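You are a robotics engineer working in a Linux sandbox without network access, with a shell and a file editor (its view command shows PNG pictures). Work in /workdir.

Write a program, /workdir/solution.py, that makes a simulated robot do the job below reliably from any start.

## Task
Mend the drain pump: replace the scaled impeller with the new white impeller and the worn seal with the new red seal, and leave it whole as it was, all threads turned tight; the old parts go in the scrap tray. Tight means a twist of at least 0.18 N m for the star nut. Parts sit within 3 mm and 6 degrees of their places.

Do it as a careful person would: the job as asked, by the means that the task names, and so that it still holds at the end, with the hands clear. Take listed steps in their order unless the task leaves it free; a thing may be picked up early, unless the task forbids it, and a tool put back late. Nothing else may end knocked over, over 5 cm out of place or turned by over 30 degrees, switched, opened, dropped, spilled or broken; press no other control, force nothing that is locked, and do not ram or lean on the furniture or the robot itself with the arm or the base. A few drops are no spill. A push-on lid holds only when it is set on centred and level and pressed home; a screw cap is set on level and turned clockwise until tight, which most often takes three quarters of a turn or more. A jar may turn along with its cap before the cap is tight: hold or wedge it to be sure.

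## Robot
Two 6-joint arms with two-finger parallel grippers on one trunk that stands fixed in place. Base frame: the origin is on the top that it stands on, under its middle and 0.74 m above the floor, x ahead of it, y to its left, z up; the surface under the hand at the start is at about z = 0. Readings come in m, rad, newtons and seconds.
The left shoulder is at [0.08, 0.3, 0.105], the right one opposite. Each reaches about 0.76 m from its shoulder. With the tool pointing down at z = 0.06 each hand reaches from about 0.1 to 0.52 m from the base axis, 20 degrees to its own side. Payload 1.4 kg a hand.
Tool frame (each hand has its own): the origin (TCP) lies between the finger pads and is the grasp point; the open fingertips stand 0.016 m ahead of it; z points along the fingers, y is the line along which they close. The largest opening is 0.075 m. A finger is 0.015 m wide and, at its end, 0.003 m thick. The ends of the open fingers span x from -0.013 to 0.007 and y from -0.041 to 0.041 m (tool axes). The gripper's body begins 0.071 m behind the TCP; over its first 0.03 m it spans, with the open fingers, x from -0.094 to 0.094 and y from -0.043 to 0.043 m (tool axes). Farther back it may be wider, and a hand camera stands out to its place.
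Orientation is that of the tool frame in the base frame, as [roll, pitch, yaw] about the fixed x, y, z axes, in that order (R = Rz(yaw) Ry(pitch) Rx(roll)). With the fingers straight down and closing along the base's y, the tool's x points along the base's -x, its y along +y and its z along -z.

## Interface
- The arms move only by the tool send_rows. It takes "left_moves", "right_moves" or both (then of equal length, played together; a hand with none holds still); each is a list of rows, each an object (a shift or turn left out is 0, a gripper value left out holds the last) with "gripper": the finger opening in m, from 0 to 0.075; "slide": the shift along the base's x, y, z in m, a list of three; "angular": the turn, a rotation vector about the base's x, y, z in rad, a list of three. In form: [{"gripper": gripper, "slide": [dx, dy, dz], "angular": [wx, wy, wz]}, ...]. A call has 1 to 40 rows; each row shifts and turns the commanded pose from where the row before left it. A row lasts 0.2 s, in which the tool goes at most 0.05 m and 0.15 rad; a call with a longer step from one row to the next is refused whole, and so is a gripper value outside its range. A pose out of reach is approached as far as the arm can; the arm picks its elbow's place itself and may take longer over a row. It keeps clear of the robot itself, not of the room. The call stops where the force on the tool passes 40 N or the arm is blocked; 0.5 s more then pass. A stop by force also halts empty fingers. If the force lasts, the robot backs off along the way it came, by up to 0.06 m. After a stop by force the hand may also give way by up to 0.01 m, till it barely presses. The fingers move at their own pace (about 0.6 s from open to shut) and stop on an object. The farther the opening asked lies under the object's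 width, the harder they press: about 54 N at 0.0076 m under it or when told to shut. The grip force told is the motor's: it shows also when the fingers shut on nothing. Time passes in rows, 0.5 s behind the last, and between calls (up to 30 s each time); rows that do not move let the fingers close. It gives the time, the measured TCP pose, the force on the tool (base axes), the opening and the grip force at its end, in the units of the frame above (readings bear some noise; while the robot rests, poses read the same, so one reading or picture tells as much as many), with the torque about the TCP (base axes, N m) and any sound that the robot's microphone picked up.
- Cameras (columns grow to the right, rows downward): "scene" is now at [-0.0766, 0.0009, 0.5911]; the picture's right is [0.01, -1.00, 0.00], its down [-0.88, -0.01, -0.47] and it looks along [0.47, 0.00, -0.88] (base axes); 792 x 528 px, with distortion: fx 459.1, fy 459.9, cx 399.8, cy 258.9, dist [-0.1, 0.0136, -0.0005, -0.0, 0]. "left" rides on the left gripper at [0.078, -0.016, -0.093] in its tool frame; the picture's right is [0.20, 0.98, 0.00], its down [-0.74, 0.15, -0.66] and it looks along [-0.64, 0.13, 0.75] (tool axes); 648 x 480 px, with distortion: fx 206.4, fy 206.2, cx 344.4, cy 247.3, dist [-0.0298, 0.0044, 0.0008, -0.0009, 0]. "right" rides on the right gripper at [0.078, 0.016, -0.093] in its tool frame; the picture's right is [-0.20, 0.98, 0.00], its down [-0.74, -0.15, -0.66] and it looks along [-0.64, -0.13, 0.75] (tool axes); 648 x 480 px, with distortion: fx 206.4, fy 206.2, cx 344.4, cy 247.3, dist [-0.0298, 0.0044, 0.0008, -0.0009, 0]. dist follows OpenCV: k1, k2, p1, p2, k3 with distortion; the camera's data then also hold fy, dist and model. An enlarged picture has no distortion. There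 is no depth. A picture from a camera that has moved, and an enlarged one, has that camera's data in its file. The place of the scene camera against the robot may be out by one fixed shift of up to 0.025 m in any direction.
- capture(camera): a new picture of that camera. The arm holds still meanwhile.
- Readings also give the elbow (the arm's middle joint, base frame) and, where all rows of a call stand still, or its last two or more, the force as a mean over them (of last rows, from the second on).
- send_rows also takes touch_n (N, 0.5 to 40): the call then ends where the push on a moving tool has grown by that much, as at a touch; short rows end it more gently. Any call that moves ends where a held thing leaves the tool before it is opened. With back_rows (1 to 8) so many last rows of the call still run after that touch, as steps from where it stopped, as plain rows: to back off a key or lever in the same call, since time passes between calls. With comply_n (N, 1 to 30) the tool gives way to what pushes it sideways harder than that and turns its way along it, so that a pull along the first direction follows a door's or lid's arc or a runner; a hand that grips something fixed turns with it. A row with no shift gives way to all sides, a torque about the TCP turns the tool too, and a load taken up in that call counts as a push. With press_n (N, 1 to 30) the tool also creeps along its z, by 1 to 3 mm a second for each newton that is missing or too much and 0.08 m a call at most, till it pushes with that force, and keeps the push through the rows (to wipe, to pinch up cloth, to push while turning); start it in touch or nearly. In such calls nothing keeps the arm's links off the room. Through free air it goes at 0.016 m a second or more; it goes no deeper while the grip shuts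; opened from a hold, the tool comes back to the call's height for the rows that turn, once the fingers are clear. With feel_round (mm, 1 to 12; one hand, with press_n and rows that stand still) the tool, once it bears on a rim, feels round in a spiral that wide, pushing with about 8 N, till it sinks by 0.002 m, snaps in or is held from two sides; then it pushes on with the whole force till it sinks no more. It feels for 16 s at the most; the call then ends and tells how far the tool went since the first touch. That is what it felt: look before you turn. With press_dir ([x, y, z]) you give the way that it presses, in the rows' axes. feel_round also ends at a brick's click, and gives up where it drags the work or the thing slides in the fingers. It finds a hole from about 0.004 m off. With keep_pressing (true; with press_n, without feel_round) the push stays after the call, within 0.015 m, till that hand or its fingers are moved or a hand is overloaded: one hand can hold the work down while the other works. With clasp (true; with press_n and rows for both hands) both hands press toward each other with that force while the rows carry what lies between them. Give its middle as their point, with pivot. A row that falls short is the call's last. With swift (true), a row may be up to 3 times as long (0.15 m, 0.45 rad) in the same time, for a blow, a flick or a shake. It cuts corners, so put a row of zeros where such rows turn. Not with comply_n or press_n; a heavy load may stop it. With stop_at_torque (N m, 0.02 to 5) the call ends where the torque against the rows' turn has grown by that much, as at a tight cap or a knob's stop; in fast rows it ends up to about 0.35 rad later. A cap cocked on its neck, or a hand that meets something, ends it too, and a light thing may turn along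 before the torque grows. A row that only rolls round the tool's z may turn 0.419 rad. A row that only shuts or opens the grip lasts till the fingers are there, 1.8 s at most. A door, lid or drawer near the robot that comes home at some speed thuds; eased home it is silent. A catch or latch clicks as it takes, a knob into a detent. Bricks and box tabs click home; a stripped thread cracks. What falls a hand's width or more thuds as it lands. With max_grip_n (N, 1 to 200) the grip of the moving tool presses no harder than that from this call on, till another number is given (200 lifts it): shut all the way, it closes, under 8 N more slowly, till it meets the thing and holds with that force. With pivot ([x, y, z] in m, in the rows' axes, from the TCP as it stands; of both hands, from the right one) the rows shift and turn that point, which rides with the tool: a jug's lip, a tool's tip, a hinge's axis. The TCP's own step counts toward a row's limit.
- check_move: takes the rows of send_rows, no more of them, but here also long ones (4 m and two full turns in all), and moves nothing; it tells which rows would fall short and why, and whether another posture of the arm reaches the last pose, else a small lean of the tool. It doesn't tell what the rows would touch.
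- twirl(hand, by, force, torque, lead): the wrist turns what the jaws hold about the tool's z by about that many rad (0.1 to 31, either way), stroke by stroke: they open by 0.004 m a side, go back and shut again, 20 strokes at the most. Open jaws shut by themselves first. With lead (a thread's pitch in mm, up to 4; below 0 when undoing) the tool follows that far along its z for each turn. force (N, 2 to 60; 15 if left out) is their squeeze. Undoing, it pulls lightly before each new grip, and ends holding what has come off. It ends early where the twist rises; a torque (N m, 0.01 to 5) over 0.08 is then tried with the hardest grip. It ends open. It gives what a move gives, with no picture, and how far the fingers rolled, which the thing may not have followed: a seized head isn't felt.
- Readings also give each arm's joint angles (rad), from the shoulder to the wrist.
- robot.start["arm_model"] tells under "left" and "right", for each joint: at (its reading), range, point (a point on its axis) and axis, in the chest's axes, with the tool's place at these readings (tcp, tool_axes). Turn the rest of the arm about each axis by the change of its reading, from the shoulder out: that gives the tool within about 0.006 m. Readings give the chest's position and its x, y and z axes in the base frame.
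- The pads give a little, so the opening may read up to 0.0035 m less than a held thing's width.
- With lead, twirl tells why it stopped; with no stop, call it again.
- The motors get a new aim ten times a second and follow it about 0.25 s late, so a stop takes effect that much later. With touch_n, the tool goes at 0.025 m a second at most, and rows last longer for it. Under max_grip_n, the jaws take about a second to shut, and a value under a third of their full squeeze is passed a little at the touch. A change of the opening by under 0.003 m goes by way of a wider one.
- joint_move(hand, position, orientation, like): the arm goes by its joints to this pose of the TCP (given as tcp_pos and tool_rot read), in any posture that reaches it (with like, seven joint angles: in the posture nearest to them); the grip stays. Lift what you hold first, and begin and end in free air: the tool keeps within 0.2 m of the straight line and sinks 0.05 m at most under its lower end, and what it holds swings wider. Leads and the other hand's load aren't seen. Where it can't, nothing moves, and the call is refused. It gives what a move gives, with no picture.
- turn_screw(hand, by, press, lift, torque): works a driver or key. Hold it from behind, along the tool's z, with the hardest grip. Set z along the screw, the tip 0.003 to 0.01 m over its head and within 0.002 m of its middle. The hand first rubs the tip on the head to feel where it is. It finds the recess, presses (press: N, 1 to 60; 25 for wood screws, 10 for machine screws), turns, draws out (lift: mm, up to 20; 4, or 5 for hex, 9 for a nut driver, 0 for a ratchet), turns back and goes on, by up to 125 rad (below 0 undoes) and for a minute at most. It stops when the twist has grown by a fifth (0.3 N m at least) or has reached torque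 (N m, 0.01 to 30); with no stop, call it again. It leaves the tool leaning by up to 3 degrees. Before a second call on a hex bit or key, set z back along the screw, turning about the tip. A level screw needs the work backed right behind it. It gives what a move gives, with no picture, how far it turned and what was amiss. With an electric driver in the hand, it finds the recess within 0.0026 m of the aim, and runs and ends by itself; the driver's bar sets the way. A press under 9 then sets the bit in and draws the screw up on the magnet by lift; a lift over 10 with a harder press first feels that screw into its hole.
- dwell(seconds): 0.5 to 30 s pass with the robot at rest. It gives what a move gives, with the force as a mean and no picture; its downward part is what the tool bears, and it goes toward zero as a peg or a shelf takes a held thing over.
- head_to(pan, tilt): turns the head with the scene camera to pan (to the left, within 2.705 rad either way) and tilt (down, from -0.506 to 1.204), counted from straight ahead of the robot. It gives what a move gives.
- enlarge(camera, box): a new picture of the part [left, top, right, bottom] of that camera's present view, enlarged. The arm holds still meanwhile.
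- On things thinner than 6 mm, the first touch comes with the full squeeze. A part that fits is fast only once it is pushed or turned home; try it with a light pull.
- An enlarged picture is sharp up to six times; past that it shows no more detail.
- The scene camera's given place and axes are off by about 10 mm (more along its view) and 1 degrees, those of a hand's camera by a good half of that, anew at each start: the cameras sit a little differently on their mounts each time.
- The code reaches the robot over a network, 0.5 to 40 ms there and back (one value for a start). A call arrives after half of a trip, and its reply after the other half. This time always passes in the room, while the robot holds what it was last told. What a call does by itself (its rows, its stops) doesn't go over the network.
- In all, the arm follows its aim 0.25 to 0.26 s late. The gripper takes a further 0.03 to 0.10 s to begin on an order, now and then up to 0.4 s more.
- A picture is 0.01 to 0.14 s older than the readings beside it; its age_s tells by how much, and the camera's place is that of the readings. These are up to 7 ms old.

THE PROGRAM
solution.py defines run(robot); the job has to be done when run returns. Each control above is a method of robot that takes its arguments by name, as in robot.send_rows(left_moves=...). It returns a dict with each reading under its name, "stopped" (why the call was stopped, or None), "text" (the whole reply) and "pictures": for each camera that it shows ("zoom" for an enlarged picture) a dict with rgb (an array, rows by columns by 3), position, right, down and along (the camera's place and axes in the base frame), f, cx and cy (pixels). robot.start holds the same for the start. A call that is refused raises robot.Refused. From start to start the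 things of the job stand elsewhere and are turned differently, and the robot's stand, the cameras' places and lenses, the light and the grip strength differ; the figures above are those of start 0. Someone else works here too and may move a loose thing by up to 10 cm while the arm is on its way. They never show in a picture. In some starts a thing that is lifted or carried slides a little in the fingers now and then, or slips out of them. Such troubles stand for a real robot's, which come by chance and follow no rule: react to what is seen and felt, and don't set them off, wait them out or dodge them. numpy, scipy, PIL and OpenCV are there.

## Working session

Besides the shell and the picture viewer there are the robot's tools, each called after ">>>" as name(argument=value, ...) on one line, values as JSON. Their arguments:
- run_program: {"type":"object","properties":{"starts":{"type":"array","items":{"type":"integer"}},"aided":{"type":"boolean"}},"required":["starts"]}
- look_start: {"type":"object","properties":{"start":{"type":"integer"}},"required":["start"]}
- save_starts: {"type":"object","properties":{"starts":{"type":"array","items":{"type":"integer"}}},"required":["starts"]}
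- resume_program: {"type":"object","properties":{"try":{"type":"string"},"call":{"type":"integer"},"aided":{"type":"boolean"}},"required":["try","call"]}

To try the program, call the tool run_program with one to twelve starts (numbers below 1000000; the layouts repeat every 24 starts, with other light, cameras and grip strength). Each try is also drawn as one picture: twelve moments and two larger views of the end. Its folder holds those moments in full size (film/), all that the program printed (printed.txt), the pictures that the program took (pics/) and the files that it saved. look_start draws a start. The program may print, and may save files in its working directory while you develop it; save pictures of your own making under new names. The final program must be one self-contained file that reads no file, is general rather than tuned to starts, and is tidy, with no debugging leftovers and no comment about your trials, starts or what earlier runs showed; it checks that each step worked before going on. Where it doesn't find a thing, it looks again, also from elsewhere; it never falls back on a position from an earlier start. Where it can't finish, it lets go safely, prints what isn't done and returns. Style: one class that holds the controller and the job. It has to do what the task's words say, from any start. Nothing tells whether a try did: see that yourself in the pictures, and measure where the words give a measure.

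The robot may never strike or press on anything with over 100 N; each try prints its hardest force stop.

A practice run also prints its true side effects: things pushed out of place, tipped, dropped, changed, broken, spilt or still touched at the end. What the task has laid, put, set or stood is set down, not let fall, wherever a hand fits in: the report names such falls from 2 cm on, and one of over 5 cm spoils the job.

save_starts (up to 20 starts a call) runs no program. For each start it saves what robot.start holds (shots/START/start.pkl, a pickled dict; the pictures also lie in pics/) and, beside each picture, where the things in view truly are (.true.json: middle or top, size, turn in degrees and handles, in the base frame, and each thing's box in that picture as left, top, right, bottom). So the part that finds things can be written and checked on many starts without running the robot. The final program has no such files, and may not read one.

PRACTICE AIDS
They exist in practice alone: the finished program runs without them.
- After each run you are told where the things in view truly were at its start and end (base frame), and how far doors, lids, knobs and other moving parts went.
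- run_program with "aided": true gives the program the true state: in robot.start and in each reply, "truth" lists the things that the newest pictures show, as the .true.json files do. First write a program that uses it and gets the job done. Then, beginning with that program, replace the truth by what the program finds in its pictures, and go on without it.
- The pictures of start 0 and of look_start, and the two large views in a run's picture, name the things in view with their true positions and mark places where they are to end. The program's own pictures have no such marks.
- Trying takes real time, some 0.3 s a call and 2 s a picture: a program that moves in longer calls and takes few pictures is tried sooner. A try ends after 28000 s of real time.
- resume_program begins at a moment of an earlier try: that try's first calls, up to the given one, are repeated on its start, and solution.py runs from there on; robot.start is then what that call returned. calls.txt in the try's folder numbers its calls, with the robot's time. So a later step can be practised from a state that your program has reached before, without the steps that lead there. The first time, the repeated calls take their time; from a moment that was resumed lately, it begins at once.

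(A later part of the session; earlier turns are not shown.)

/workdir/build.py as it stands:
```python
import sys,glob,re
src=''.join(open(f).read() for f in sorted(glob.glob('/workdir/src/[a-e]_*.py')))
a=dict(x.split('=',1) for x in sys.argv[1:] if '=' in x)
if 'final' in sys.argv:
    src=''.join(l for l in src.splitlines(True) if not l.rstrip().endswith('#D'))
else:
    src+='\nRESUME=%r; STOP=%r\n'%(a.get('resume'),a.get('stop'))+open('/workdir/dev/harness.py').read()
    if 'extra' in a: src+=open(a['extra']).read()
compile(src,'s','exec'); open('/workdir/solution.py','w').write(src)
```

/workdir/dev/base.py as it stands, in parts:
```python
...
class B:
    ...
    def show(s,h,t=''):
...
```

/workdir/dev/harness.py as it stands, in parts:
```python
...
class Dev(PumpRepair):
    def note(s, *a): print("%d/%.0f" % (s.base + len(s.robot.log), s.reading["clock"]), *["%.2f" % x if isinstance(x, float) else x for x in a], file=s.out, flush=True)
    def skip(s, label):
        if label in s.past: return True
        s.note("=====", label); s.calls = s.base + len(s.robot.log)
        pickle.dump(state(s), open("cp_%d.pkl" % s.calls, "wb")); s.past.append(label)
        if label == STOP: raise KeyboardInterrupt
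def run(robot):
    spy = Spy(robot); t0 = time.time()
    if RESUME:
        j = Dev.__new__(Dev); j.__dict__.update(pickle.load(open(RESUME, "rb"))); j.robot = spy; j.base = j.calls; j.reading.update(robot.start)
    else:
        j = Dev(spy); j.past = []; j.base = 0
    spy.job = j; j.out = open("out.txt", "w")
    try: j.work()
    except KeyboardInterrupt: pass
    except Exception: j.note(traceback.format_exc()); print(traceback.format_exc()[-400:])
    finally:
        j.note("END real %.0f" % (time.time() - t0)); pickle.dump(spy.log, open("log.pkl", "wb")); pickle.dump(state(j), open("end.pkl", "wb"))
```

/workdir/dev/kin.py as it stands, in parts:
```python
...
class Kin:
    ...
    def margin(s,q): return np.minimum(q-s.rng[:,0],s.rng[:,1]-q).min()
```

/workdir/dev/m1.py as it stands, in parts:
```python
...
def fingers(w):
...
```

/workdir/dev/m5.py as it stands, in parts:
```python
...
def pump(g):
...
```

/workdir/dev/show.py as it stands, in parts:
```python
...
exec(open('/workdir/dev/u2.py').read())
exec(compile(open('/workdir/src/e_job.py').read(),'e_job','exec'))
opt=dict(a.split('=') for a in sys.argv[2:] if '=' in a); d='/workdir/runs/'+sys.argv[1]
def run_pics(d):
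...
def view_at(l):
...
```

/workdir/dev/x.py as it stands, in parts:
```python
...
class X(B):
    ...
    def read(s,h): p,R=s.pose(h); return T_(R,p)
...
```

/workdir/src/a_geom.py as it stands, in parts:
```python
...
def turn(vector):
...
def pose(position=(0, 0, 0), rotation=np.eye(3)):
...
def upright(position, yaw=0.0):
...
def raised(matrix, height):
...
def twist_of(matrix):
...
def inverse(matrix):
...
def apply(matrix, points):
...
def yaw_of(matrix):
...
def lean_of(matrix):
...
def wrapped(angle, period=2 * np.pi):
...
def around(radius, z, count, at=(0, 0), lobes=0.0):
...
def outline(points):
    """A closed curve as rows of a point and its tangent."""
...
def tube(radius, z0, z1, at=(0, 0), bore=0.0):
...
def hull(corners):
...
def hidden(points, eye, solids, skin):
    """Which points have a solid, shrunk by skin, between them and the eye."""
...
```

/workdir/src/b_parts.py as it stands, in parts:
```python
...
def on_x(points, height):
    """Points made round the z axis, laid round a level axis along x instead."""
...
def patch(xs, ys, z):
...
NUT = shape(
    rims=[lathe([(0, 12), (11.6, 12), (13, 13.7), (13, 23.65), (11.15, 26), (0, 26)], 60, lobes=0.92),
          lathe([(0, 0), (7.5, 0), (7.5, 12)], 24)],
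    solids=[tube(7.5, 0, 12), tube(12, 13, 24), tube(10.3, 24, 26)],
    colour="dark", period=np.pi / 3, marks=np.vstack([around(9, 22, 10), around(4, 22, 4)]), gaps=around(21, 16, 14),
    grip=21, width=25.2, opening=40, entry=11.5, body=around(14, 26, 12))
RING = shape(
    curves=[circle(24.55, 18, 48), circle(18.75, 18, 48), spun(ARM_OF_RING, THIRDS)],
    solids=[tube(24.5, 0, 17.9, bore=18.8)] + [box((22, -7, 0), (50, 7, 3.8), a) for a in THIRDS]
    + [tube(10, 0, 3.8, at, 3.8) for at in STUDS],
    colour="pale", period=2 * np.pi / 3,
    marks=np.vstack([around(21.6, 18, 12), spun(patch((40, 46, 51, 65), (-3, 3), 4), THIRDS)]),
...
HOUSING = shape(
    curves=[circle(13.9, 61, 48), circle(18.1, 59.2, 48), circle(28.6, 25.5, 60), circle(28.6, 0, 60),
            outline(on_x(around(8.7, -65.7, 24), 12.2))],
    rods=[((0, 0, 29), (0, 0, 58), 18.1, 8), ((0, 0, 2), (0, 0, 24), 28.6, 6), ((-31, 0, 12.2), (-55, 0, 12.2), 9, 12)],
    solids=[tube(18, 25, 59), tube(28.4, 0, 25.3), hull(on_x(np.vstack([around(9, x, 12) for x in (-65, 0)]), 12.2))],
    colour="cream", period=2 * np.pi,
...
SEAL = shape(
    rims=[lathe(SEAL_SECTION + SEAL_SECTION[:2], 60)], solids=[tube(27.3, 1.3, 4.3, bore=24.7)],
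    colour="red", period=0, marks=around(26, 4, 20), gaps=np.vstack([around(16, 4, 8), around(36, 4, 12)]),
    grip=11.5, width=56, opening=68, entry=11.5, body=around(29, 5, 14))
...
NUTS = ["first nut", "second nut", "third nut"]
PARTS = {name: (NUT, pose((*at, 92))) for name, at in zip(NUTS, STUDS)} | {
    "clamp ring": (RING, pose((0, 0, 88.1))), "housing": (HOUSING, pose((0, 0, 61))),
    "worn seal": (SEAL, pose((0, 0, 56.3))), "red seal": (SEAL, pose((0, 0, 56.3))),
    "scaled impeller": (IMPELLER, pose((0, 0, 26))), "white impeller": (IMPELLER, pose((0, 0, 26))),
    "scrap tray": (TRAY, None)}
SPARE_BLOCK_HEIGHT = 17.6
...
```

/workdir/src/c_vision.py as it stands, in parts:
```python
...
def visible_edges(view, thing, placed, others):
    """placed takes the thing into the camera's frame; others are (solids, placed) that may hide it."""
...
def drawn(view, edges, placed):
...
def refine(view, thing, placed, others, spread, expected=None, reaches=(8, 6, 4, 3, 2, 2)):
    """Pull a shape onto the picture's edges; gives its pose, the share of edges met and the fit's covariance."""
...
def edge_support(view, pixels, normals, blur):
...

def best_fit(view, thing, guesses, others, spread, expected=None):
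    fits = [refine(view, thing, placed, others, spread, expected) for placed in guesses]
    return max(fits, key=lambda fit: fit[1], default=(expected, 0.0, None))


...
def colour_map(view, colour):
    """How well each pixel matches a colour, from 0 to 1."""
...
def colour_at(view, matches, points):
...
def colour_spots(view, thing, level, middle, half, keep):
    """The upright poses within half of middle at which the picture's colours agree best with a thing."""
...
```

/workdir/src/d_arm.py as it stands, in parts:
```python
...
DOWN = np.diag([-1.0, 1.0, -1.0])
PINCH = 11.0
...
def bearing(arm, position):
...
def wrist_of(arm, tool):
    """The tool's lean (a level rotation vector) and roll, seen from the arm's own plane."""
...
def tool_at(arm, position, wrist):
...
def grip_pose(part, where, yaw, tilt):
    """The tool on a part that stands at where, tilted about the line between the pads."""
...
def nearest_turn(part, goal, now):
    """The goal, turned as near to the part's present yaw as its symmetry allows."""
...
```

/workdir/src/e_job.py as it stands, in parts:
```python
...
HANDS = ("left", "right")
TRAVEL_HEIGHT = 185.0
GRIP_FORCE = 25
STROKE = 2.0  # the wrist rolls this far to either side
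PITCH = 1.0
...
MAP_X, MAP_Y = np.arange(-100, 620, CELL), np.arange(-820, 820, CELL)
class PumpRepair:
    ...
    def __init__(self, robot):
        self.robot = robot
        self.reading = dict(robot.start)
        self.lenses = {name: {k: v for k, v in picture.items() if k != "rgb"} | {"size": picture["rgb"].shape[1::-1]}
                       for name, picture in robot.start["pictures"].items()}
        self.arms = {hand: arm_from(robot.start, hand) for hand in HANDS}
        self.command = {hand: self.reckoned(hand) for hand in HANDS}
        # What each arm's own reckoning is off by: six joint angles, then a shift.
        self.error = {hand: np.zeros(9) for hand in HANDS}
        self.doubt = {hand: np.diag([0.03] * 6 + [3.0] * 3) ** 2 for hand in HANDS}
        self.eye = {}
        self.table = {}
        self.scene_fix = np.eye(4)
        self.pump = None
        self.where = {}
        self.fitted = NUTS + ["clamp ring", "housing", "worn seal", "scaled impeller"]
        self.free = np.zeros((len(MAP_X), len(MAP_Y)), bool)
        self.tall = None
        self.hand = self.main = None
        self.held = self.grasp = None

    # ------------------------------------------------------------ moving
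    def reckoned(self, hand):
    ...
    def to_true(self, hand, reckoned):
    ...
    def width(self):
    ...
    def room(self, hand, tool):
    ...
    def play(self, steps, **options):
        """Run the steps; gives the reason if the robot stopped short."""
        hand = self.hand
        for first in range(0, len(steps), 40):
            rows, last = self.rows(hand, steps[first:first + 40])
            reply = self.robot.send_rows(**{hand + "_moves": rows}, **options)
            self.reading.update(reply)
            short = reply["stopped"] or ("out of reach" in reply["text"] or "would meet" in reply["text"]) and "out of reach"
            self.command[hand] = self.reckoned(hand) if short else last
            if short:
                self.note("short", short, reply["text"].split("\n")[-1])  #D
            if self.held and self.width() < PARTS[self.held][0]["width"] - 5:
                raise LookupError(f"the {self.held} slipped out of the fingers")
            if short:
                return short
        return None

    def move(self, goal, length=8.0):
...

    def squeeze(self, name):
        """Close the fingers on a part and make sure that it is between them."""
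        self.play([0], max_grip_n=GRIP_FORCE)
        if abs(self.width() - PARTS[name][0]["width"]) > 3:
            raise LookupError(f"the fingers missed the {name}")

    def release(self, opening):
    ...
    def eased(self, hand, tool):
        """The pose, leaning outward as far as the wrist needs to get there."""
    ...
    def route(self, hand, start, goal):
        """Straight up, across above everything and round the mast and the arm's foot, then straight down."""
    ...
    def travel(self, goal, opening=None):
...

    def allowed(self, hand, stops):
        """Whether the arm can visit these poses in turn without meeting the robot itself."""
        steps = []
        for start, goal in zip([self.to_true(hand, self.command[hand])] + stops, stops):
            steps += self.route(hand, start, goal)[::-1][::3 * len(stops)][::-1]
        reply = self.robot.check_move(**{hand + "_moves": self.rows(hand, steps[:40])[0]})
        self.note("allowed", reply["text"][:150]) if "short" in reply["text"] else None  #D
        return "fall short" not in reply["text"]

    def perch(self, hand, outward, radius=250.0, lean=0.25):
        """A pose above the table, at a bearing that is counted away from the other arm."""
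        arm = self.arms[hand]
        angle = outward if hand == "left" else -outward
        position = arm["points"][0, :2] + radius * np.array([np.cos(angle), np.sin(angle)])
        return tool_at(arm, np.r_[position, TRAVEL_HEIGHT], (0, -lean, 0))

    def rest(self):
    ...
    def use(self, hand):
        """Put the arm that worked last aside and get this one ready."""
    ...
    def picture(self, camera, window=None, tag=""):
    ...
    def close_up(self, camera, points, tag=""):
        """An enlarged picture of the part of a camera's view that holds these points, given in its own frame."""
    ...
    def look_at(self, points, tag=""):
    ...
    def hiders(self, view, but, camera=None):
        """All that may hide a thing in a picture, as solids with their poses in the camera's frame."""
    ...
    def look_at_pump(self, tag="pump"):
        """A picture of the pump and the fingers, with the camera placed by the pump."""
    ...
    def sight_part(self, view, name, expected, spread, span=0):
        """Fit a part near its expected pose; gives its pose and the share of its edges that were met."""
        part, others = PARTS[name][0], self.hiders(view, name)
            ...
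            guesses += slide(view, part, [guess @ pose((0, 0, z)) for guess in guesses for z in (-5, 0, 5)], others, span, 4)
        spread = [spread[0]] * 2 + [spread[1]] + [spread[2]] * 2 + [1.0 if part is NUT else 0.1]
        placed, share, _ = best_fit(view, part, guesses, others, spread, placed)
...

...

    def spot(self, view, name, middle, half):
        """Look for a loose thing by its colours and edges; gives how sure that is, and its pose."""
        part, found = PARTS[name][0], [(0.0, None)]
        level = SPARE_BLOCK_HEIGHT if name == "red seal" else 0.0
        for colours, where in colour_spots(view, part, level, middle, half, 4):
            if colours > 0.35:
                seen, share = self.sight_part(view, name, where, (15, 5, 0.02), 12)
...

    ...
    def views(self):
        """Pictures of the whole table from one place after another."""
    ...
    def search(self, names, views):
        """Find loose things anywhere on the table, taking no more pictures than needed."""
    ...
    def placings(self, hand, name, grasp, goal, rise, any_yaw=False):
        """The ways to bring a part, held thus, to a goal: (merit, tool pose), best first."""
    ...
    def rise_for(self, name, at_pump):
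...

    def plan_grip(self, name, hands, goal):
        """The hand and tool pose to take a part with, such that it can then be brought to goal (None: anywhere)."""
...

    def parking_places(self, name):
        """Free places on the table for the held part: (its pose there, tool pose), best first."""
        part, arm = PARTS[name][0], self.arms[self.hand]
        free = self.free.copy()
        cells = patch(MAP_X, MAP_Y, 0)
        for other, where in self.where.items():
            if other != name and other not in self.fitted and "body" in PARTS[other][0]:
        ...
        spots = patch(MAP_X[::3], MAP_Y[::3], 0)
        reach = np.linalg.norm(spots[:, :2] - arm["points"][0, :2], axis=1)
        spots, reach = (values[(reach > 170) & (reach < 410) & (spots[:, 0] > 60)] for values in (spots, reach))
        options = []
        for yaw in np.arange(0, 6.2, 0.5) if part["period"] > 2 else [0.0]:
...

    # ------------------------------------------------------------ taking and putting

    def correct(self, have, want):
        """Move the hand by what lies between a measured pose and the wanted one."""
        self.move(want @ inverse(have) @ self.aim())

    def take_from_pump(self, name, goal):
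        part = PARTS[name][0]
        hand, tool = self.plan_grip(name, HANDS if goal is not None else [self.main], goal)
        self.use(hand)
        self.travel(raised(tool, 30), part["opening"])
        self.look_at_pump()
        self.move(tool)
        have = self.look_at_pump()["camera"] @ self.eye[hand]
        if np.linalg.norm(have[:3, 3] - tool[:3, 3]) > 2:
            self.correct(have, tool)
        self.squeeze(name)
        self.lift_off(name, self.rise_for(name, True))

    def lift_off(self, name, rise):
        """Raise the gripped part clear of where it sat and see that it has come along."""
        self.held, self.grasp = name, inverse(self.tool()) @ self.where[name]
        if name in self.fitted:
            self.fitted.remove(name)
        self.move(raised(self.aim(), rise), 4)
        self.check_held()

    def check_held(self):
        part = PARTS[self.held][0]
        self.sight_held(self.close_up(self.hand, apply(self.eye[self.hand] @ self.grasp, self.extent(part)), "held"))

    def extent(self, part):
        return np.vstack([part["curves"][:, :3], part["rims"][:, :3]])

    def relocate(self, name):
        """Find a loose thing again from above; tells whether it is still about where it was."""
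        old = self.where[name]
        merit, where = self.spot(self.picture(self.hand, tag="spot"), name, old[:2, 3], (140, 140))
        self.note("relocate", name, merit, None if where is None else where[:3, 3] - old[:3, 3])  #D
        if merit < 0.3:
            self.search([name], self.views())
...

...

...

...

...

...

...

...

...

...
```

View /workdir/v/a.png

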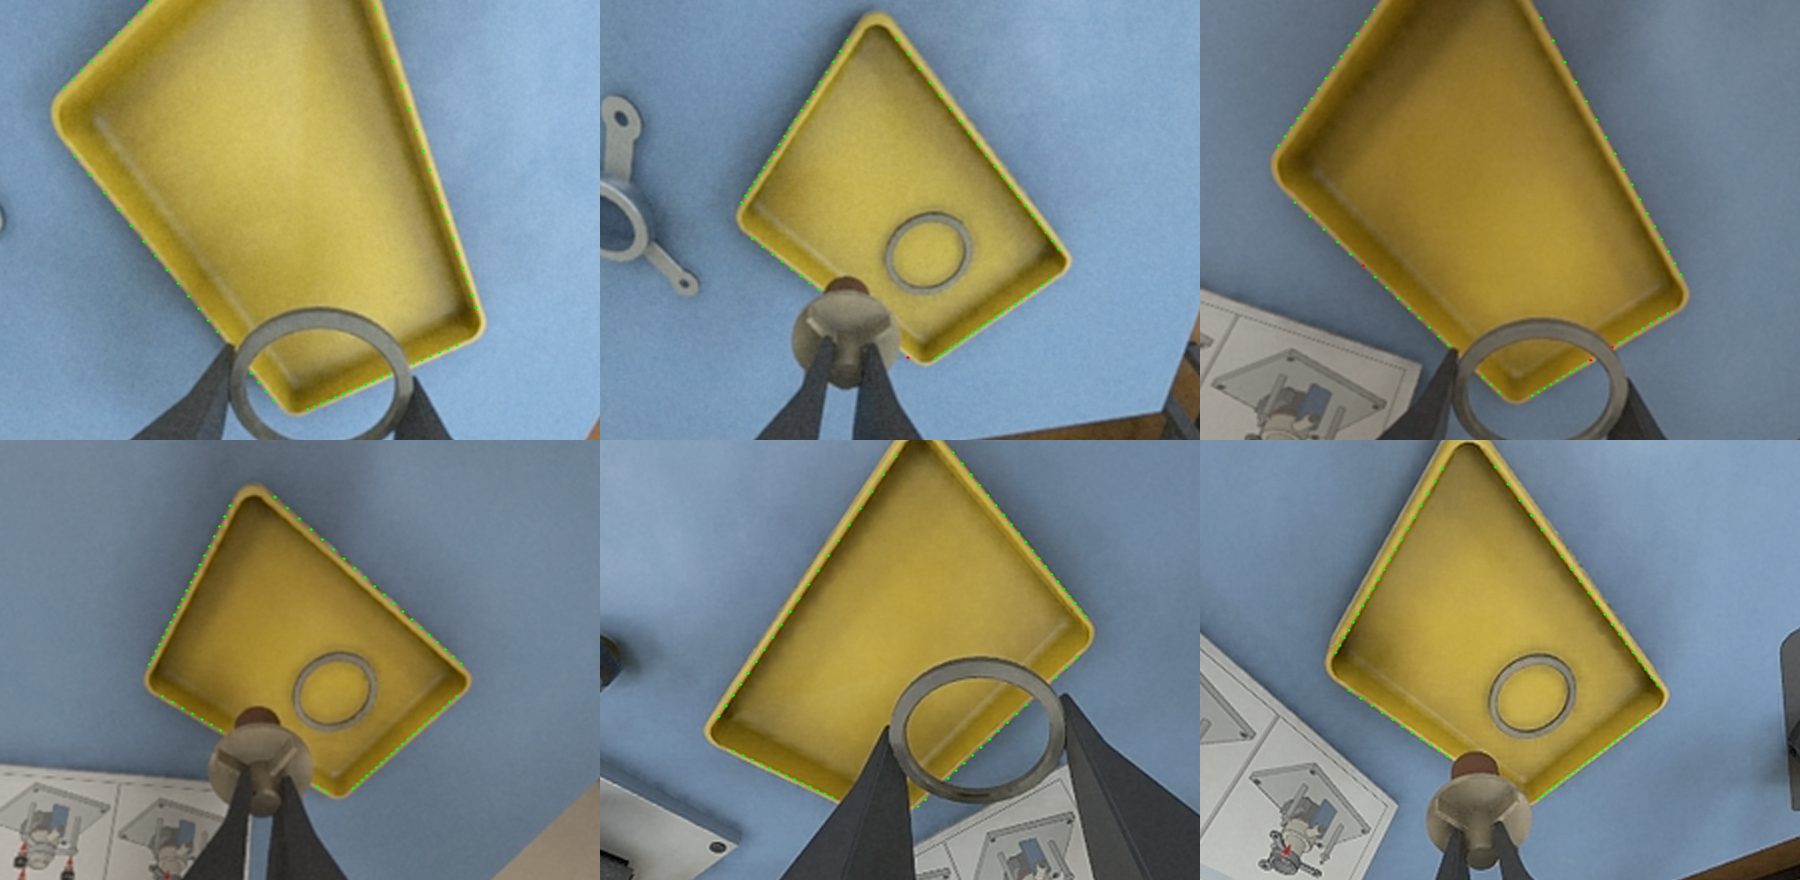

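```bash
cd /workdir; python3 - <<'E'
import pickle
L=pickle.load(open('runs/013_start1/log.pkl','rb'))
print({x for l in L for x in l['r']['text'].split('\n') if not x.startswith(('left','right','clock','chest','head'))})
E
cp -r src src_v1
python3 - <<'E'
import re
def sub(f,a,b):
    s=open(f).read(); assert s.count(a)==1,(f,a,s.count(a)); open(f,'w').write(s.replace(a,b))
B='src/b_parts.py'
sub(B,'''            outline(on_x(around(8.7, -65.7, 24), 12.2))],
    rods=[((0, 0, 29), (0, 0, 58), 18.1, 8), ((0, 0, 2), (0, 0, 24), 28.6, 6), ((-31, 0, 12.2), (-55, 0, 12.2), 9, 12)],
    solids=[tube(18, 25, 59), tube(28.4, 0, 25.3), hull(on_x(np.vstack([around(9, x, 12) for x in (-65, 0)]), 12.2))],''',
'''            outline(on_x(around(9.5, -65.7, 30), 11.9))],
    rods=[((0, 0, 29), (0, 0, 58), 18.1, 8), ((0, 0, 2), (0, 0, 24), 28.6, 6), ((-31, 0, 11.9), (-57, 0, 11.9), 9.05, 26)],
    solids=[tube(18, 25, 59), tube(28.4, 0, 25.3), hull(on_x(np.vstack([around(9, x, 12) for x in (-66, 0)]), 11.9))],''')
C='src/c_vision.py'
sub(C,'''def best_fit(''','''def best_turn(view, thing, placed, others, within):
    """Turn a thing about its own axis to where the picture shows what stands out from its round body."""
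    def support(turned):
        edges = visible_edges(view, thing, turned, others)
        edges = edges[np.linalg.norm(edges[:, :2], axis=1) > 30]
        if len(edges) == 0:
            return 0.0
        pixels, normals = drawn(view, edges, turned)
        return (edge_support(view, pixels[:, None], normals, 2.5)[0] - 0.15) * len(edges)

    return max((placed @ upright((0, 0, 0), yaw) for yaw in np.arange(-within, within, 0.015)), key=support)


def best_fit(''')
s=open('src/e_job.py').read()
def between_marks(a,b,new):
    global s
    i=s.index(a); j=s.index(b,i); s=s[:i]+new+s[j:]
def rep(a,b):
    global s
    assert s.count(a)==1,(a,s.count(a)); s=s.replace(a,b)
rep('GRIP_FORCE = 25\n','GRIP_FORCE, FIRM_GRIP_FORCE = 25, 50\nSNUG, TIGHT = 0.15, 0.35  # N m; a nut counts as tight from 0.18\n')
rep('''        self.held = self.grasp = None
''','''        self.held = self.grasp = self.dropped = None
''')
rep('''            if self.held and self.width() < PARTS[self.held][0]["width"] - 5:
                raise LookupError(f"the {self.held} slipped out of the fingers")
''','''            if self.held and (self.width() < PARTS[self.held][0]["width"] - 7 or "left the tool" in str(short)):
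                self.dropped, self.held = self.held, None
                self.where[self.dropped] = self.tool() @ self.grasp
                raise LookupError(f"the {self.dropped} slipped out of the fingers")
''')
rep('''    def squeeze(self, name):''','''    def lag(self):
        """How far the hand stands above its command, as it does when something bears it."""
        return self.tool()[2, 3] - self.aim()[2, 3]

    def lower(self, depth):
        """Go down in short steps until something bears the hand, and leave a light pressure; tells whether it does."""
        heights = [self.tool()[2, 3]]
        for _ in range(int(depth // 3) + 1):
            self.play([raised(self.aim(), -3)])
            heights.append(self.tool()[2, 3])
            if len(heights) > 2 and heights[-3] - heights[-1] < 2 and self.lag() > 4:
                self.play([raised(self.aim(), 3)])
                return True
        return False

    def squeeze(self, name, force=GRIP_FORCE):''')
rep('max_grip_n=GRIP_FORCE)','max_grip_n=force)')
between_marks('        spread = [spread[0]] * 2','    def spot(','''        spread = [spread[0]] * 2 + [spread[1]] + [spread[2]] * 2 + [1.0]
        fit = best_fit(view, part, guesses, others, spread, placed)
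        if part in (RING, HOUSING) and fit[1] > 0.2:
            turned = best_turn(view, part, fit[0], others, part["period"] / 2 if span else 0.3)
            spin = upright((0, 0, 0), yaw_of(inverse(placed) @ turned))
            fit = max(fit, refine(view, part, turned, others, spread, placed @ spin), key=lambda item: item[1])
        return view["camera"] @ fit[0], fit[1]

    def sight_held(self):
        """Measure how the part sits in the fingers."""
        view = self.close_up(self.hand, apply(self.eye[self.hand] @ self.grasp, self.extent(self.held)), "held")
        tool = self.tool()
        seen, share = self.sight_part(view, self.held, tool @ self.grasp, (1.5, 1.5, 0.015))
        for tilt in (0.0, 0.25, -0.25, 0.5, -0.5):
            if share < 0.7:
                swung = pose((0, 0, PINCH), turn([0, tilt, 0])) @ pose((0, 0, -PINCH))
                fit = self.sight_part(view, self.held, tool @ swung @ self.grasp, (6, 6, 0.15), 40)
                seen, share = fit if fit[1] > share + 0.1 else (seen, share)
        self.note("held q%.2f" % share, "moved", twist_of(inverse(self.grasp) @ inverse(tool) @ seen) * [1, 1, 1, 57, 57, 57])  #D
        if share > 0.5:
            self.grasp = inverse(tool) @ seen

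    def held_over_pump(self):
        """Where the held part is, measured against the pump."""
        camera = self.look_at_pump("align")["camera"]
        self.sight_held()
        return camera @ self.eye[self.hand] @ self.grasp

    def sight_standing(self, name):
        """Measure closely a loose part that stands about where it is thought to; tells whether it does."""
        view = self.look_at(apply(self.where[name], self.extent(name)), "pick")
        seen, share = self.sight_part(view, name, self.where[name], (5, 4, 0.015), 24)
        self.note("standing q%.2f" % share, twist_of(inverse(self.where[name]) @ seen) * [1, 1, 1, 57, 57, 57])  #D
        if share > 0.5:
            self.where[name] = upright(seen[:3, 3], yaw_of(seen))
        return share > 0.5

    def extent(self, name):
        """Points that span a part, with a margin."""
        points = np.vstack([PARTS[name][0]["curves"][:, :3], PARTS[name][0]["rims"][:, :3]])
        return np.vstack([points + shift for shift in around(4, 0, 4)])

''')
rep('''        level = SPARE_BLOCK_HEIGHT if name == "red seal" else 0.0
        for colours, where in colour_spots(view, part, level, middle, half, 4):
''','''        levels = (SPARE_BLOCK_HEIGHT, 0.0) if name == "red seal" else (0.0,)
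        for colours, where in (item for level in levels for item in colour_spots(view, part, level, middle, half, 4)):
''')
between_marks('    def plan_grip(','    def parking_places(','''    def plan_grip(self, name, goal):
        """The hand and tool pose to take a part with; if it can be done, such that the part then reaches goal."""
        part, where, options = PARTS[name][0], self.where[name], []
        rise, flat = self.rise_for(name, name in self.fitted), part is SEAL and where[2, 3] < 14
        for hand in HANDS:
            for tilt in (0.0, 0.1, 0.2, 0.3, 0.4):
                ways = None
                for roll in np.linspace(-2, 2, 25):
                    tool = grip_pose(part, where, bearing(self.arms[hand], where[:3, 3]) + roll, tilt)
                    tool = raised(tool, 4.5 if flat else 0)
                    merit = self.merit(hand, tool, name, rise) - 25 * tilt - 2 * (hand != self.hand)
                    if not np.isfinite(merit):
                        continue
                    if goal is None or part is NUT:
                        merit -= 100 * (hand != self.main or part is NUT and tilt > 0)
                    else:
                        if ways is None or part["period"] > 2:
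                            ways = self.placings(hand, name, inverse(tool) @ where, goal, self.rise_for(name, name not in self.fitted))
                        merit += ways[0][0] if ways else -200
                    options.append((merit, hand, tool))
        for merit, hand, tool in sorted(options, key=lambda option: -option[0])[:60]:
            if self.allowed(hand, tool):
                self.note("plan", name, hand, "%.1f" % merit, wrist_of(self.arms[hand], tool))  #D
                return hand, tool
        raise RuntimeError(f"the {name} is out of reach")

''')
between_marks('    def allowed(','    def perch(','''    def allowed(self, hand, goal):
        """Whether the arm can go to a pose without meeting the robot itself."""
        steps = self.route(hand, self.to_true(hand, self.command[hand]), goal)[::-3][::-1]
        reply = self.robot.check_move(**{hand + "_moves": self.rows(hand, steps[-40:])[0]})
        self.note("allowed", reply["text"][:150]) if "short" in reply["text"] else None  #D
        return "fall short" not in reply["text"]

''')
rep('''        reach = np.linalg.norm(spots[:, :2] - arm["points"][0, :2], axis=1)
        spots, reach = (values[(reach > 170) & (reach < 410) & (spots[:, 0] > 60)] for values in (spots, reach))
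''','''        reach = np.array([np.linalg.norm(spots[:, :2] - self.arms[hand]["points"][0, :2], axis=1) for hand in (self.hand, self.main)])
        usable = (reach.min(0) > 170) & (reach.max(0) < 410) & (spots[:, 0] > 60)
        spots, reach = spots[usable], reach.max(0)[usable]
''')
rep('''        part, arm = PARTS[name][0], self.arms[self.hand]
        free =''','''        part, free =''') if 0 else None
rep('''        part, arm = PARTS[name][0], self.arms[self.hand]
        free = self.free.copy()
        cells = patch(MAP_X, MAP_Y, 0)
''','''        part, free = PARTS[name][0], self.free.copy()
''')
between_marks('    # ------------------------------------------------------------ taking and putting','def run(robot)','''    # ------------------------------------------------------------ taking and putting

    def correct(self, have, want):
        """Move the hand by what lies between a measured pose and the wanted one."""
        goal = want @ inverse(have) @ self.aim()
        if lean_of(goal @ pose(rotation=DOWN)) > 0.55 or self.room(self.hand, goal) < 0:
            raise LookupError("the hand cannot get into place")
        self.move(goal)

    def take(self, name, goal=None):
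        """Get a part into the fingers, wherever it is."""
        if self.dropped == name:
            self.find_dropped(name)
        if name not in self.fitted:
            self.take_from_table(name, goal)
        elif name in NUTS:
            self.unscrew(name)
        else:
            self.take_from_pump(name, goal)

    def take_from_pump(self, name, goal):
        hand, tool = self.plan_grip(name, goal)
        self.use(hand)
        self.travel(raised(tool, 30), PARTS[name][0]["opening"])
        self.look_at_pump()
        self.move(tool)
        have = self.look_at_pump()["camera"] @ self.eye[hand]
        if np.linalg.norm(have[:3, 3] - tool[:3, 3]) > 2:
            self.correct(have, tool)
        self.squeeze(name)
        self.lift_off(name, self.rise_for(name, True))

    def lift_off(self, name, rise):
        """Raise the gripped part clear of where it sat and see that it has come along."""
        self.held, self.grasp = name, inverse(self.tool()) @ self.where[name]
        if name in self.fitted:
            self.fitted.remove(name)
        self.move(raised(self.aim(), rise), 4)
        self.sight_held()

    def relocate(self, name):
        """Find a loose thing again from above; tells whether it is still about where it was."""
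        part, old = PARTS[name][0], self.where[name]
        merit, where = self.spot(self.picture(self.hand, tag="spot"), name, old[:2, 3], (140, 140))
        self.note("relocate", name, merit, None if where is None else where[:3, 3] - old[:3, 3])  #D
        if merit < 0.35:
            self.search([name], self.views())
            return False
        self.where[name] = where
        turned = yaw_of(nearest_turn(part, old, where) @ inverse(where))
        return np.linalg.norm(where[:2, 3] - old[:2, 3]) < 20 and abs(turned) < 0.3

    def find_dropped(self, name):
        """Find a part that has slipped from the fingers: it may have fallen into its seat, or onto the table."""
        seat = self.pump @ PARTS[name][1]
        if np.linalg.norm(self.where[name][:2, 3] - seat[:2, 3]) < 25:
            seen, share = self.sight_part(self.look_at_pump("fallen"), name, nearest_turn(PARTS[name][0], seat, self.where[name]), (5, 8, 0.15), 24)
            self.note("fallen on seat", share, self.off_seat(name, seen))  #D
            if share > 0.6:
                self.where[name], self.dropped = seen, None
                self.fitted.append(name)
                return
        self.relocate(name)
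        self.dropped = None

    def take_from_table(self, name, goal):
        part = PARTS[name][0]
        for _ in range(5):
            hand, tool = self.plan_grip(name, goal)
            self.use(hand)
            planned = self.where[name]
            self.travel(raised(tool, 70), part["opening"])
            if self.relocate(name):
                break
        else:
            raise LookupError(f"the {name} does not stay in one place")

        def on_part():
            return nearest_turn(part, self.where[name], planned) @ inverse(planned) @ tool

        for height in (30, 0):
            self.move(self.eased(hand, raised(on_part(), height)))
            if not self.sight_standing(name):
                raise LookupError(f"the {name} is not where it was")
        if np.linalg.norm(on_part()[:3, 3] - self.tool()[:3, 3]) > 1.5:
            self.correct(self.tool(), on_part())
        if part is SEAL and planned[2, 3] < 14:
            self.lower(9)
        self.squeeze(name)
        self.lift_off(name, 30)

    def set_down(self, where):
        """Lower the held part until it stands, let go and draw back."""
        name = self.held
        self.move(raised(nearest_turn(PARTS[name][0], where, self.tool() @ self.grasp) @ inverse(self.grasp), 9))
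        if not self.lower(30):
            raise LookupError(f"nothing bears the {name}")
        self.where[name] = self.tool() @ self.grasp
        self.note("set down", name, self.where[name][:3, 3], "lag %.1f" % self.lag(), self.reading[self.hand + "_ft_force"])  #D
        self.where[name] = upright((*self.where[name][:2, 3], where[2, 3]), yaw_of(self.where[name]))
        self.move(raised(self.aim(), self.lag() - 1))
        self.release(PARTS[name][0]["opening"])
        self.move(raised(self.aim(), 30))

    def place_is_free(self, where):
        """Look at the table under the held part, and put on the map whatever stands there."""
        cells = patch(MAP_X, MAP_Y, 0)
        body = apply(where, np.vstack([PARTS[self.held][0]["body"] * (scale, scale, 0) for scale in (0.3, 0.7, 1)]))
        near = np.flatnonzero(np.linalg.norm(cells - where[:3, 3], axis=1) < 90)
        near = near[np.linalg.norm(cells[near, None] - body, axis=2).min(1) < 10]
        view = self.look_at(cells[near], "park")
        points = apply(inverse(view["camera"]), cells[near])
        taken = colour_at(view, colour_map(view, "table"), cells[near]) < 0.2
        for solids, placed in self.hiders(view, None) + [(PARTS[self.held][0]["solids"], self.eye[self.hand] @ self.grasp)]:
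            taken &= ~hidden(apply(inverse(placed), points), inverse(placed)[:3, 3], solids, -4)
        self.note("place taken", taken.sum(), len(taken))  #D
        if taken.sum() > 5:
            self.free.flat[near[taken]] = False
        return taken.sum() <= 5

    def park(self):
        name = self.held
        for _ in range(5):
            where, tool = next((place for place in self.parking_places(name) if self.allowed(self.hand, place[1])), (None, None))
            if where is None:
                break
            self.note("park", name, where[:3, 3], wrist_of(self.arms[self.hand], tool))  #D
            self.travel(raised(tool, 70))
            self.sight_held()
            if self.place_is_free(where):
                self.set_down(where)
                self.sight_standing(name)
                return
        raise RuntimeError(f"there is no free place for the {name}")

    def tray_place(self, name):
        tray = self.where["scrap tray"]
        return upright((*tray[:2, 3], 4), wrapped(yaw_of(tray), np.pi)) @ pose((30 if name == "worn seal" else -35, 0, 0))

    def put_in_tray(self):
        name = self.held
        for _ in range(4):
            ways = self.placings(self.hand, name, self.grasp, self.tray_place(name), 30)
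            tool = next((tool for _, tool in ways[:12] if self.allowed(self.hand, tool)), None)
            if tool is None:
                break
            place = self.tray_place(name)
            self.travel(raised(tool, 110))
            if self.relocate("scrap tray"):
                self.sight_held()
                self.move(raised(tool, 45), 15)
                if self.sight_standing("scrap tray"):
                    return self.set_down(min((self.tray_place(other) for other in ("worn seal", None)),
                                             key=lambda where: np.linalg.norm(where[:3, 3] - place[:3, 3])))
        raise LookupError(f"the {name} cannot be brought to the tray")

    # ------------------------------------------------------------ fitting

    def off_seat(self, name, seen):
        """How far a part is from its seat: sideways, upward, and the larger of its lean and its wrong turn."""
        gap = twist_of(inverse(self.seat_for(name, seen)) @ seen)
        return np.linalg.norm(gap[:2]), gap[2], max(np.linalg.norm(gap[3:5]), abs(gap[5]))

    def seat_for(self, name, seen):
        return nearest_turn(PARTS[name][0], self.pump @ PARTS[name][1], seen)

    def line_up(self, height):
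        """Bring the held part over its seat, by what the pictures show."""
        name = self.held
        for attempt in range(8):
            seen = self.held_over_pump()
            aside, above, askew = self.off_seat(name, seen)
            self.note("line up %.1f" % height, twist_of(inverse(self.seat_for(name, seen)) @ seen) * [1, 1, 1, 57, 57, 57])  #D
            if aside < 0.8 + 0.15 * attempt and abs(above - height) < 2.5 and askew < 0.015 + 0.003 * attempt:
                return
            self.correct(seen, raised(self.seat_for(name, seen), height))

    def insert(self, depth):
        """Lower the held part onto the pump until it is no more than depth above its seat."""
        name = self.held
        part, seat = PARTS[name]
        if part is NUT:
            straight = self.hand == self.main and lean_of(self.grasp @ pose(rotation=DOWN)) < 0.09
            ways = [(0, self.on_stud(name, 0, STROKE - 0.1))] if straight else []
        else:
            ways = self.placings(self.hand, name, self.grasp, self.pump @ seat, self.rise_for(name, True))
        tool = next((tool for _, tool in ways[:12] if self.allowed(self.hand, tool)), None)
        if tool is None:
            raise LookupError(f"the {name} cannot be brought to the pump in this grip")
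        self.travel(raised(tool, part["entry"] + 12))
        for _ in range(3):
            self.line_up(part["entry"] + 3)
            for attempt in range(3):
                self.lower(part["entry"] + 15)
                seen = self.held_over_pump()
                aside, above, askew = self.off_seat(name, seen)
                self.note("inserted", name, "aside %.1f above %.1f askew %.1f" % (aside, above, askew * 57), self.reading[self.hand + "_ft_force"])  #D
                if above < depth + 1.3 and aside < 2.2 and askew < 0.06:
                    return
                if attempt < 2:
                    self.wiggle(3 + attempt)
            self.move(raised(self.aim(), self.lag() + part["entry"] + 4 - above), 4)
        raise LookupError(f"the {name} does not go home")

    def wiggle(self, radius):
        """Circle the hand, pressing as it is, so that a part which has caught on an edge slips in."""
        aim = self.aim()
        angles = np.linspace(0, 4 * np.pi, 25)
        sizes = radius * np.sin(angles / 4)
        self.play([pose((r * np.cos(a), r * np.sin(a), 0)) @ aim @ upright((0, 0, 0), 0.008 * r * np.sin(1.5 * a))
                   for a, r in zip(angles, sizes)] + [raised(aim, 4)])

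    def fit(self, name):
        """Put a part into its seat, let go and see that it stays there."""
        part, seat = PARTS[name]
        self.take(name, self.pump @ seat)
        self.insert(0)
        self.move(pose(self.tool()[:3, 3] - (0, 0, 1), self.aim()[:3, :3]))
        self.release(part["opening"])
        self.fitted.append(name)
        self.where[name] = self.pump @ seat
        self.move(raised(self.aim(), 30))
        seen, share = self.sight_fitted(name, 0)
        aside, above, askew = self.off_seat(name, seen)
        self.note("fitted", name, "q%.2f aside %.1f above %.1f askew %.1f" % (share, aside, above, askew * 57), self.true(name))  #D
        if share < 0.5 or aside > 2.4 or above > 2 or askew > 0.085:
            self.where[name] = seen if share > 0.5 else self.where[name]
            raise LookupError(f"the {name} does not sit in its seat")

    def sight_fitted(self, name, height):
        """Measure closely a part on the pump, against the pump."""
        camera, expected = self.look_at_pump("fitted")["camera"], raised(self.pump @ PARTS[name][1], height)
        view = self.look_at(apply(expected, self.extent(name)), "part")
        view["camera"] = camera
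        fit = self.sight_part(view, name, expected, (1.5, 2, 0.03))
        if fit[1] < 0.7:
            fit = max(fit, self.sight_part(view, name, expected, (4, 6, 0.15), 24), key=lambda item: item[1])
        return fit

    # ------------------------------------------------------------ the nuts

    def on_stud(self, name, height, roll):
        """The tool round a nut that is height above its seat."""
        position = (self.pump @ PARTS[name][1])[:3, 3] + (0, 0, NUT["grip"] + height)
        return tool_at(self.arms[self.hand], position, (0, 0, roll))

    def swing(self, name, height, first, last, count, lead=0.0):
        return [self.on_stud(name, height + lead * (roll - first) / (2 * np.pi), roll)
                for roll in np.linspace(first, last, count + 1)[1:]]

    def nut_height(self, name, expected):
        seen, share = self.sight_fitted(name, expected)
        aside, above, askew = self.off_seat(name, seen)
        self.note("nut q%.2f aside %.1f above %.1f askew %.1f" % (share, aside, above, askew * 57), self.true(name))  #D
        if share < 0.5 or aside > 4:
            raise LookupError(f"the {name} is not on its stud")
        self.where[name] = raised(self.pump @ PARTS[name][1], above)
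        return above

    def straddle(self, name, roll):
        """Bring the open fingers round a nut on its stud; gives the nut's height above its seat."""
        self.use(self.main)
        self.travel(self.on_stud(name, 30, roll), NUT["opening"])
        height = self.nut_height(name, self.off_seat(name, self.where[name])[1])
        self.move(self.on_stud(name, height, roll))
        self.look_at_pump()
        self.move(self.on_stud(name, height, roll))
        return height

    def pull_frees(self, name, height, roll):
        """Pull lightly at the gripped nut; it stays up if it is off the thread."""
        before = self.tool()[2, 3]
        self.move(self.on_stud(name, height + 10, roll), 3)
        self.note("pull %.1f" % (self.tool()[2, 3] - before), self.reading[self.hand + "_ft_force"])  #D
        if self.tool()[2, 3] - before > 3.5:
            return True
        self.move(self.on_stud(name, height, roll), 3)
        return False

    def unscrew(self, name):
        height = self.straddle(name, -STROKE)
        for stroke in range(24):
            self.squeeze(name, GRIP_FORCE if stroke else FIRM_GRIP_FORCE)
            self.play(self.swing(name, height, -STROKE, STROKE, 10 if stroke else 20, PITCH), swift=True)
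            height = min(height + PITCH * STROKE / np.pi, 7.0)
            if height > 5.4 and self.pull_frees(name, height, STROKE):
                self.where[name] = self.tool() @ pose((0, 0, NUT["grip"]), DOWN)
                return self.lift_off(name, 12)
            self.play([36] + self.swing(name, height, STROKE, -STROKE, 10), swift=True)
        raise RuntimeError(f"the {name} does not come off")

    def screw_on(self, name):
        """Set a nut on its stud and run it down until it is snug."""
        if name in self.fitted and self.dropped != name:
            height = self.straddle(name, STROKE)
        else:
            self.take(name, self.pump @ PARTS[name][1])
            self.insert(6.5)
            height, self.held = 6.5, None
            self.fitted.append(name)
            self.where[name] = raised(self.pump @ PARTS[name][1], height)
        for stroke in range(24):
            self.squeeze(name)
            roll = wrist_of(self.arms[self.hand], self.aim())[2]
            rows = self.swing(name, height - 3, roll, -STROKE, 14 if stroke else 28, PITCH)
            stopped = self.play(rows, swift=True, stop_at_torque=SNUG if height < 1.5 else 2 * SNUG)
            roll = wrist_of(self.arms[self.hand], self.aim())[2]
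            self.note("stroke", stroke, bool(stopped), "roll %.2f" % roll, self.reading[self.hand + "_ft_force"], self.reading[self.hand + "_moment"]) if stopped else None  #D
            height = max(height - PITCH * STROKE / np.pi, 0)
            self.play([36] + self.swing(name, height, roll, STROKE, 11), swift=True)
            if stopped or stroke % 3 == 1:
                height = self.nut_height(name, height)
                if stopped and height < 1.2:
                    return self.move(raised(self.aim(), 30))
        self.unscrew(name)
        raise LookupError(f"the {name} does not run down its thread")

    def tighten(self, name):
        """Turn a nut slowly, in a firm grip, until it resists with well over the twist that counts as tight."""
        height = self.straddle(name, 1.0)
        self.squeeze(name, FIRM_GRIP_FORCE)
        stopped = self.play(self.swing(name, height, 1.0, -1.0, 40), stop_at_torque=TIGHT)
        self.note("tighten", bool(stopped), "roll %.2f" % wrist_of(self.arms[self.hand], self.aim())[2], self.reading[self.hand + "_moment"])  #D
        self.release(NUT["opening"])
        self.move(raised(self.aim(), 30))
        if "torque" not in str(stopped) or self.nut_height(name, 0) > 1.2:
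            raise LookupError(f"the {name} is not tight")

    # ------------------------------------------------------------ the whole job

    def take_off(self, name):
        if name in self.fitted or self.dropped == name:
            self.take(name)
            self.park()

    def scrap(self, name):
        self.take(name, self.tray_place(name))
        self.put_in_tray()

    def get_clear(self):
        """After a mishap, set down what is still held and bring the hand up, empty and open."""
        self.command[self.hand] = self.reckoned(self.hand)
        if self.held:
            self.park()
        else:
            self.play([max(self.width() + 12, 30) if self.width() < 63 else 75])
        self.travel(raised(self.aim(), max(0, TRAVEL_HEIGHT - self.aim()[2, 3])), 75)

    def steps(self):
        return ([("look the bench over", self.survey)]
                + [(f"take off the {name}", self.take_off, name) for name in NUTS + ["clamp ring", "housing"]]
                + [(f"scrap the {name}", self.scrap, name) for name in ("worn seal", "scaled impeller")]
                + [(f"fit the {name}", self.fit, name) for name in ("white impeller", "red seal", "housing", "clamp ring")]
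                + [(f"screw on the {name}", self.screw_on, name) for name in NUTS]
                + [(f"tighten the {name}", self.tighten, name) for name in NUTS]
                + [("clear the hands", self.rest)])

    def persist(self, step, *arguments):
        """Do a step, getting clear and beginning it again after each mishap."""
        for attempt in range(6):
            try:
                if attempt:
                    self.get_clear()
                return step(*arguments)
            except (LookupError, self.robot.Refused) as mishap:
                self.note("MISHAP", repr(mishap), self.true(None))  #D
                self.bug(mishap)  #D
                reason = mishap
        raise RuntimeError(reason)

    def work(self):
        steps = self.steps()
        try:
            while steps:
                if self.skip(steps[0][0]):  #D
                    steps.pop(0)  #D
                    continue  #D
                self.persist(*steps[0][1:])
                steps.pop(0)
        except RuntimeError as reason:
            self.note("GIVE UP", reason)  #D
            print(f"Stopped because {reason}. Not done: {', '.join(step[0] for step in steps)}.")
            try:
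                self.get_clear()
                self.rest()
            except (LookupError, RuntimeError, self.robot.Refused) as reason:
                print(f"The hand could not be cleared: {reason}.")


''')
rep('if part in (RING, HOUSING) and','if (part is RING or part is HOUSING) and')
open('src/e_job.py','w').write(s)
sub('dev/harness.py','''    def skip(s, label):''','''    def true(s, name):
        t = next((l["truth"] for l in s.robot.log[::-1] if l["truth"]), None)
        if not t or name is None: return ""
        key = {"housing": "pump housing"}.get(name, "star nut" if "nut" in name else name); p = s.where[name][:2, 3]
        c = sorted((x for x in t if x["name"] == key), key=lambda x: np.linalg.norm(np.array(x["centre"][:2]) * 1e3 - p))
        return "TRUE %s yaw %s tilt %s" % ([round(v * 1e3) for v in c[0]["centre"]], c[0]["yaw"], c[0]["tilt"]) if c else ""
    def bug(s, e):
        if type(e) is not LookupError: s.note(traceback.format_exc())
    def skip(s, label):''')
E
python3 build.py; cat > /tmp/a.py <<'E'
import sys; sys.argv=['x','012_start1']; __name__='x'
exec(open('/workdir/dev/show.py').read())
for r,ns,name in (('012_start20',(298,300,302),'housing'),('012_start0',(318,320),'clamp ring'),('012_start1',(279,282),'housing')):
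    P=run_pics('/workdir/runs/'+r)
    for n in ns:
        j,v=view_at(P[n]); t=time.time()
        if P[n]['tag']=='spot': q,T=j.spot(v,name,j.where[name][:2,3],(140,140))
        else: T,q=j.sight_part(v,name,j.where[name],(5,4,.015),24)
        print(r,n,round(q,2),T[:3,3],round(yaw_of(T)*57.3,1),round(yaw_of(j.where[name])*57.3,1),round(time.time()-t,1))
E
python3 /tmp/a.py
```

```text
{'taken', 'stopped in row 1 (right hand): the held thing left the tool; the commanded pose is now the measured one'}
012_start20 298 0.86 [236.2  307.57  -1.36] -1.3 -1.4 3.9
012_start20 300 0.94 [236.49 307.07  -0.34] -1.5 -9.6 1.0
012_start20 302 0.94 [235.62 307.13  -0.16] -1.3 -10.1 1.0
012_start0 318 0.78 [ 249.02 -485.71   -0.72] 18.3 -101.8 1.2
012_start0 320 0.08 [ 254.66 -490.92    3.59] 18.4 18.3 0.1
012_start1 279 0.51 [ 179.38 -340.61   -1.54] -46.4 -46.1 3.0
012_start1 282 0.82 [ 179.69 -339.38   -1.11] -46.2 -46.2 3.0
```

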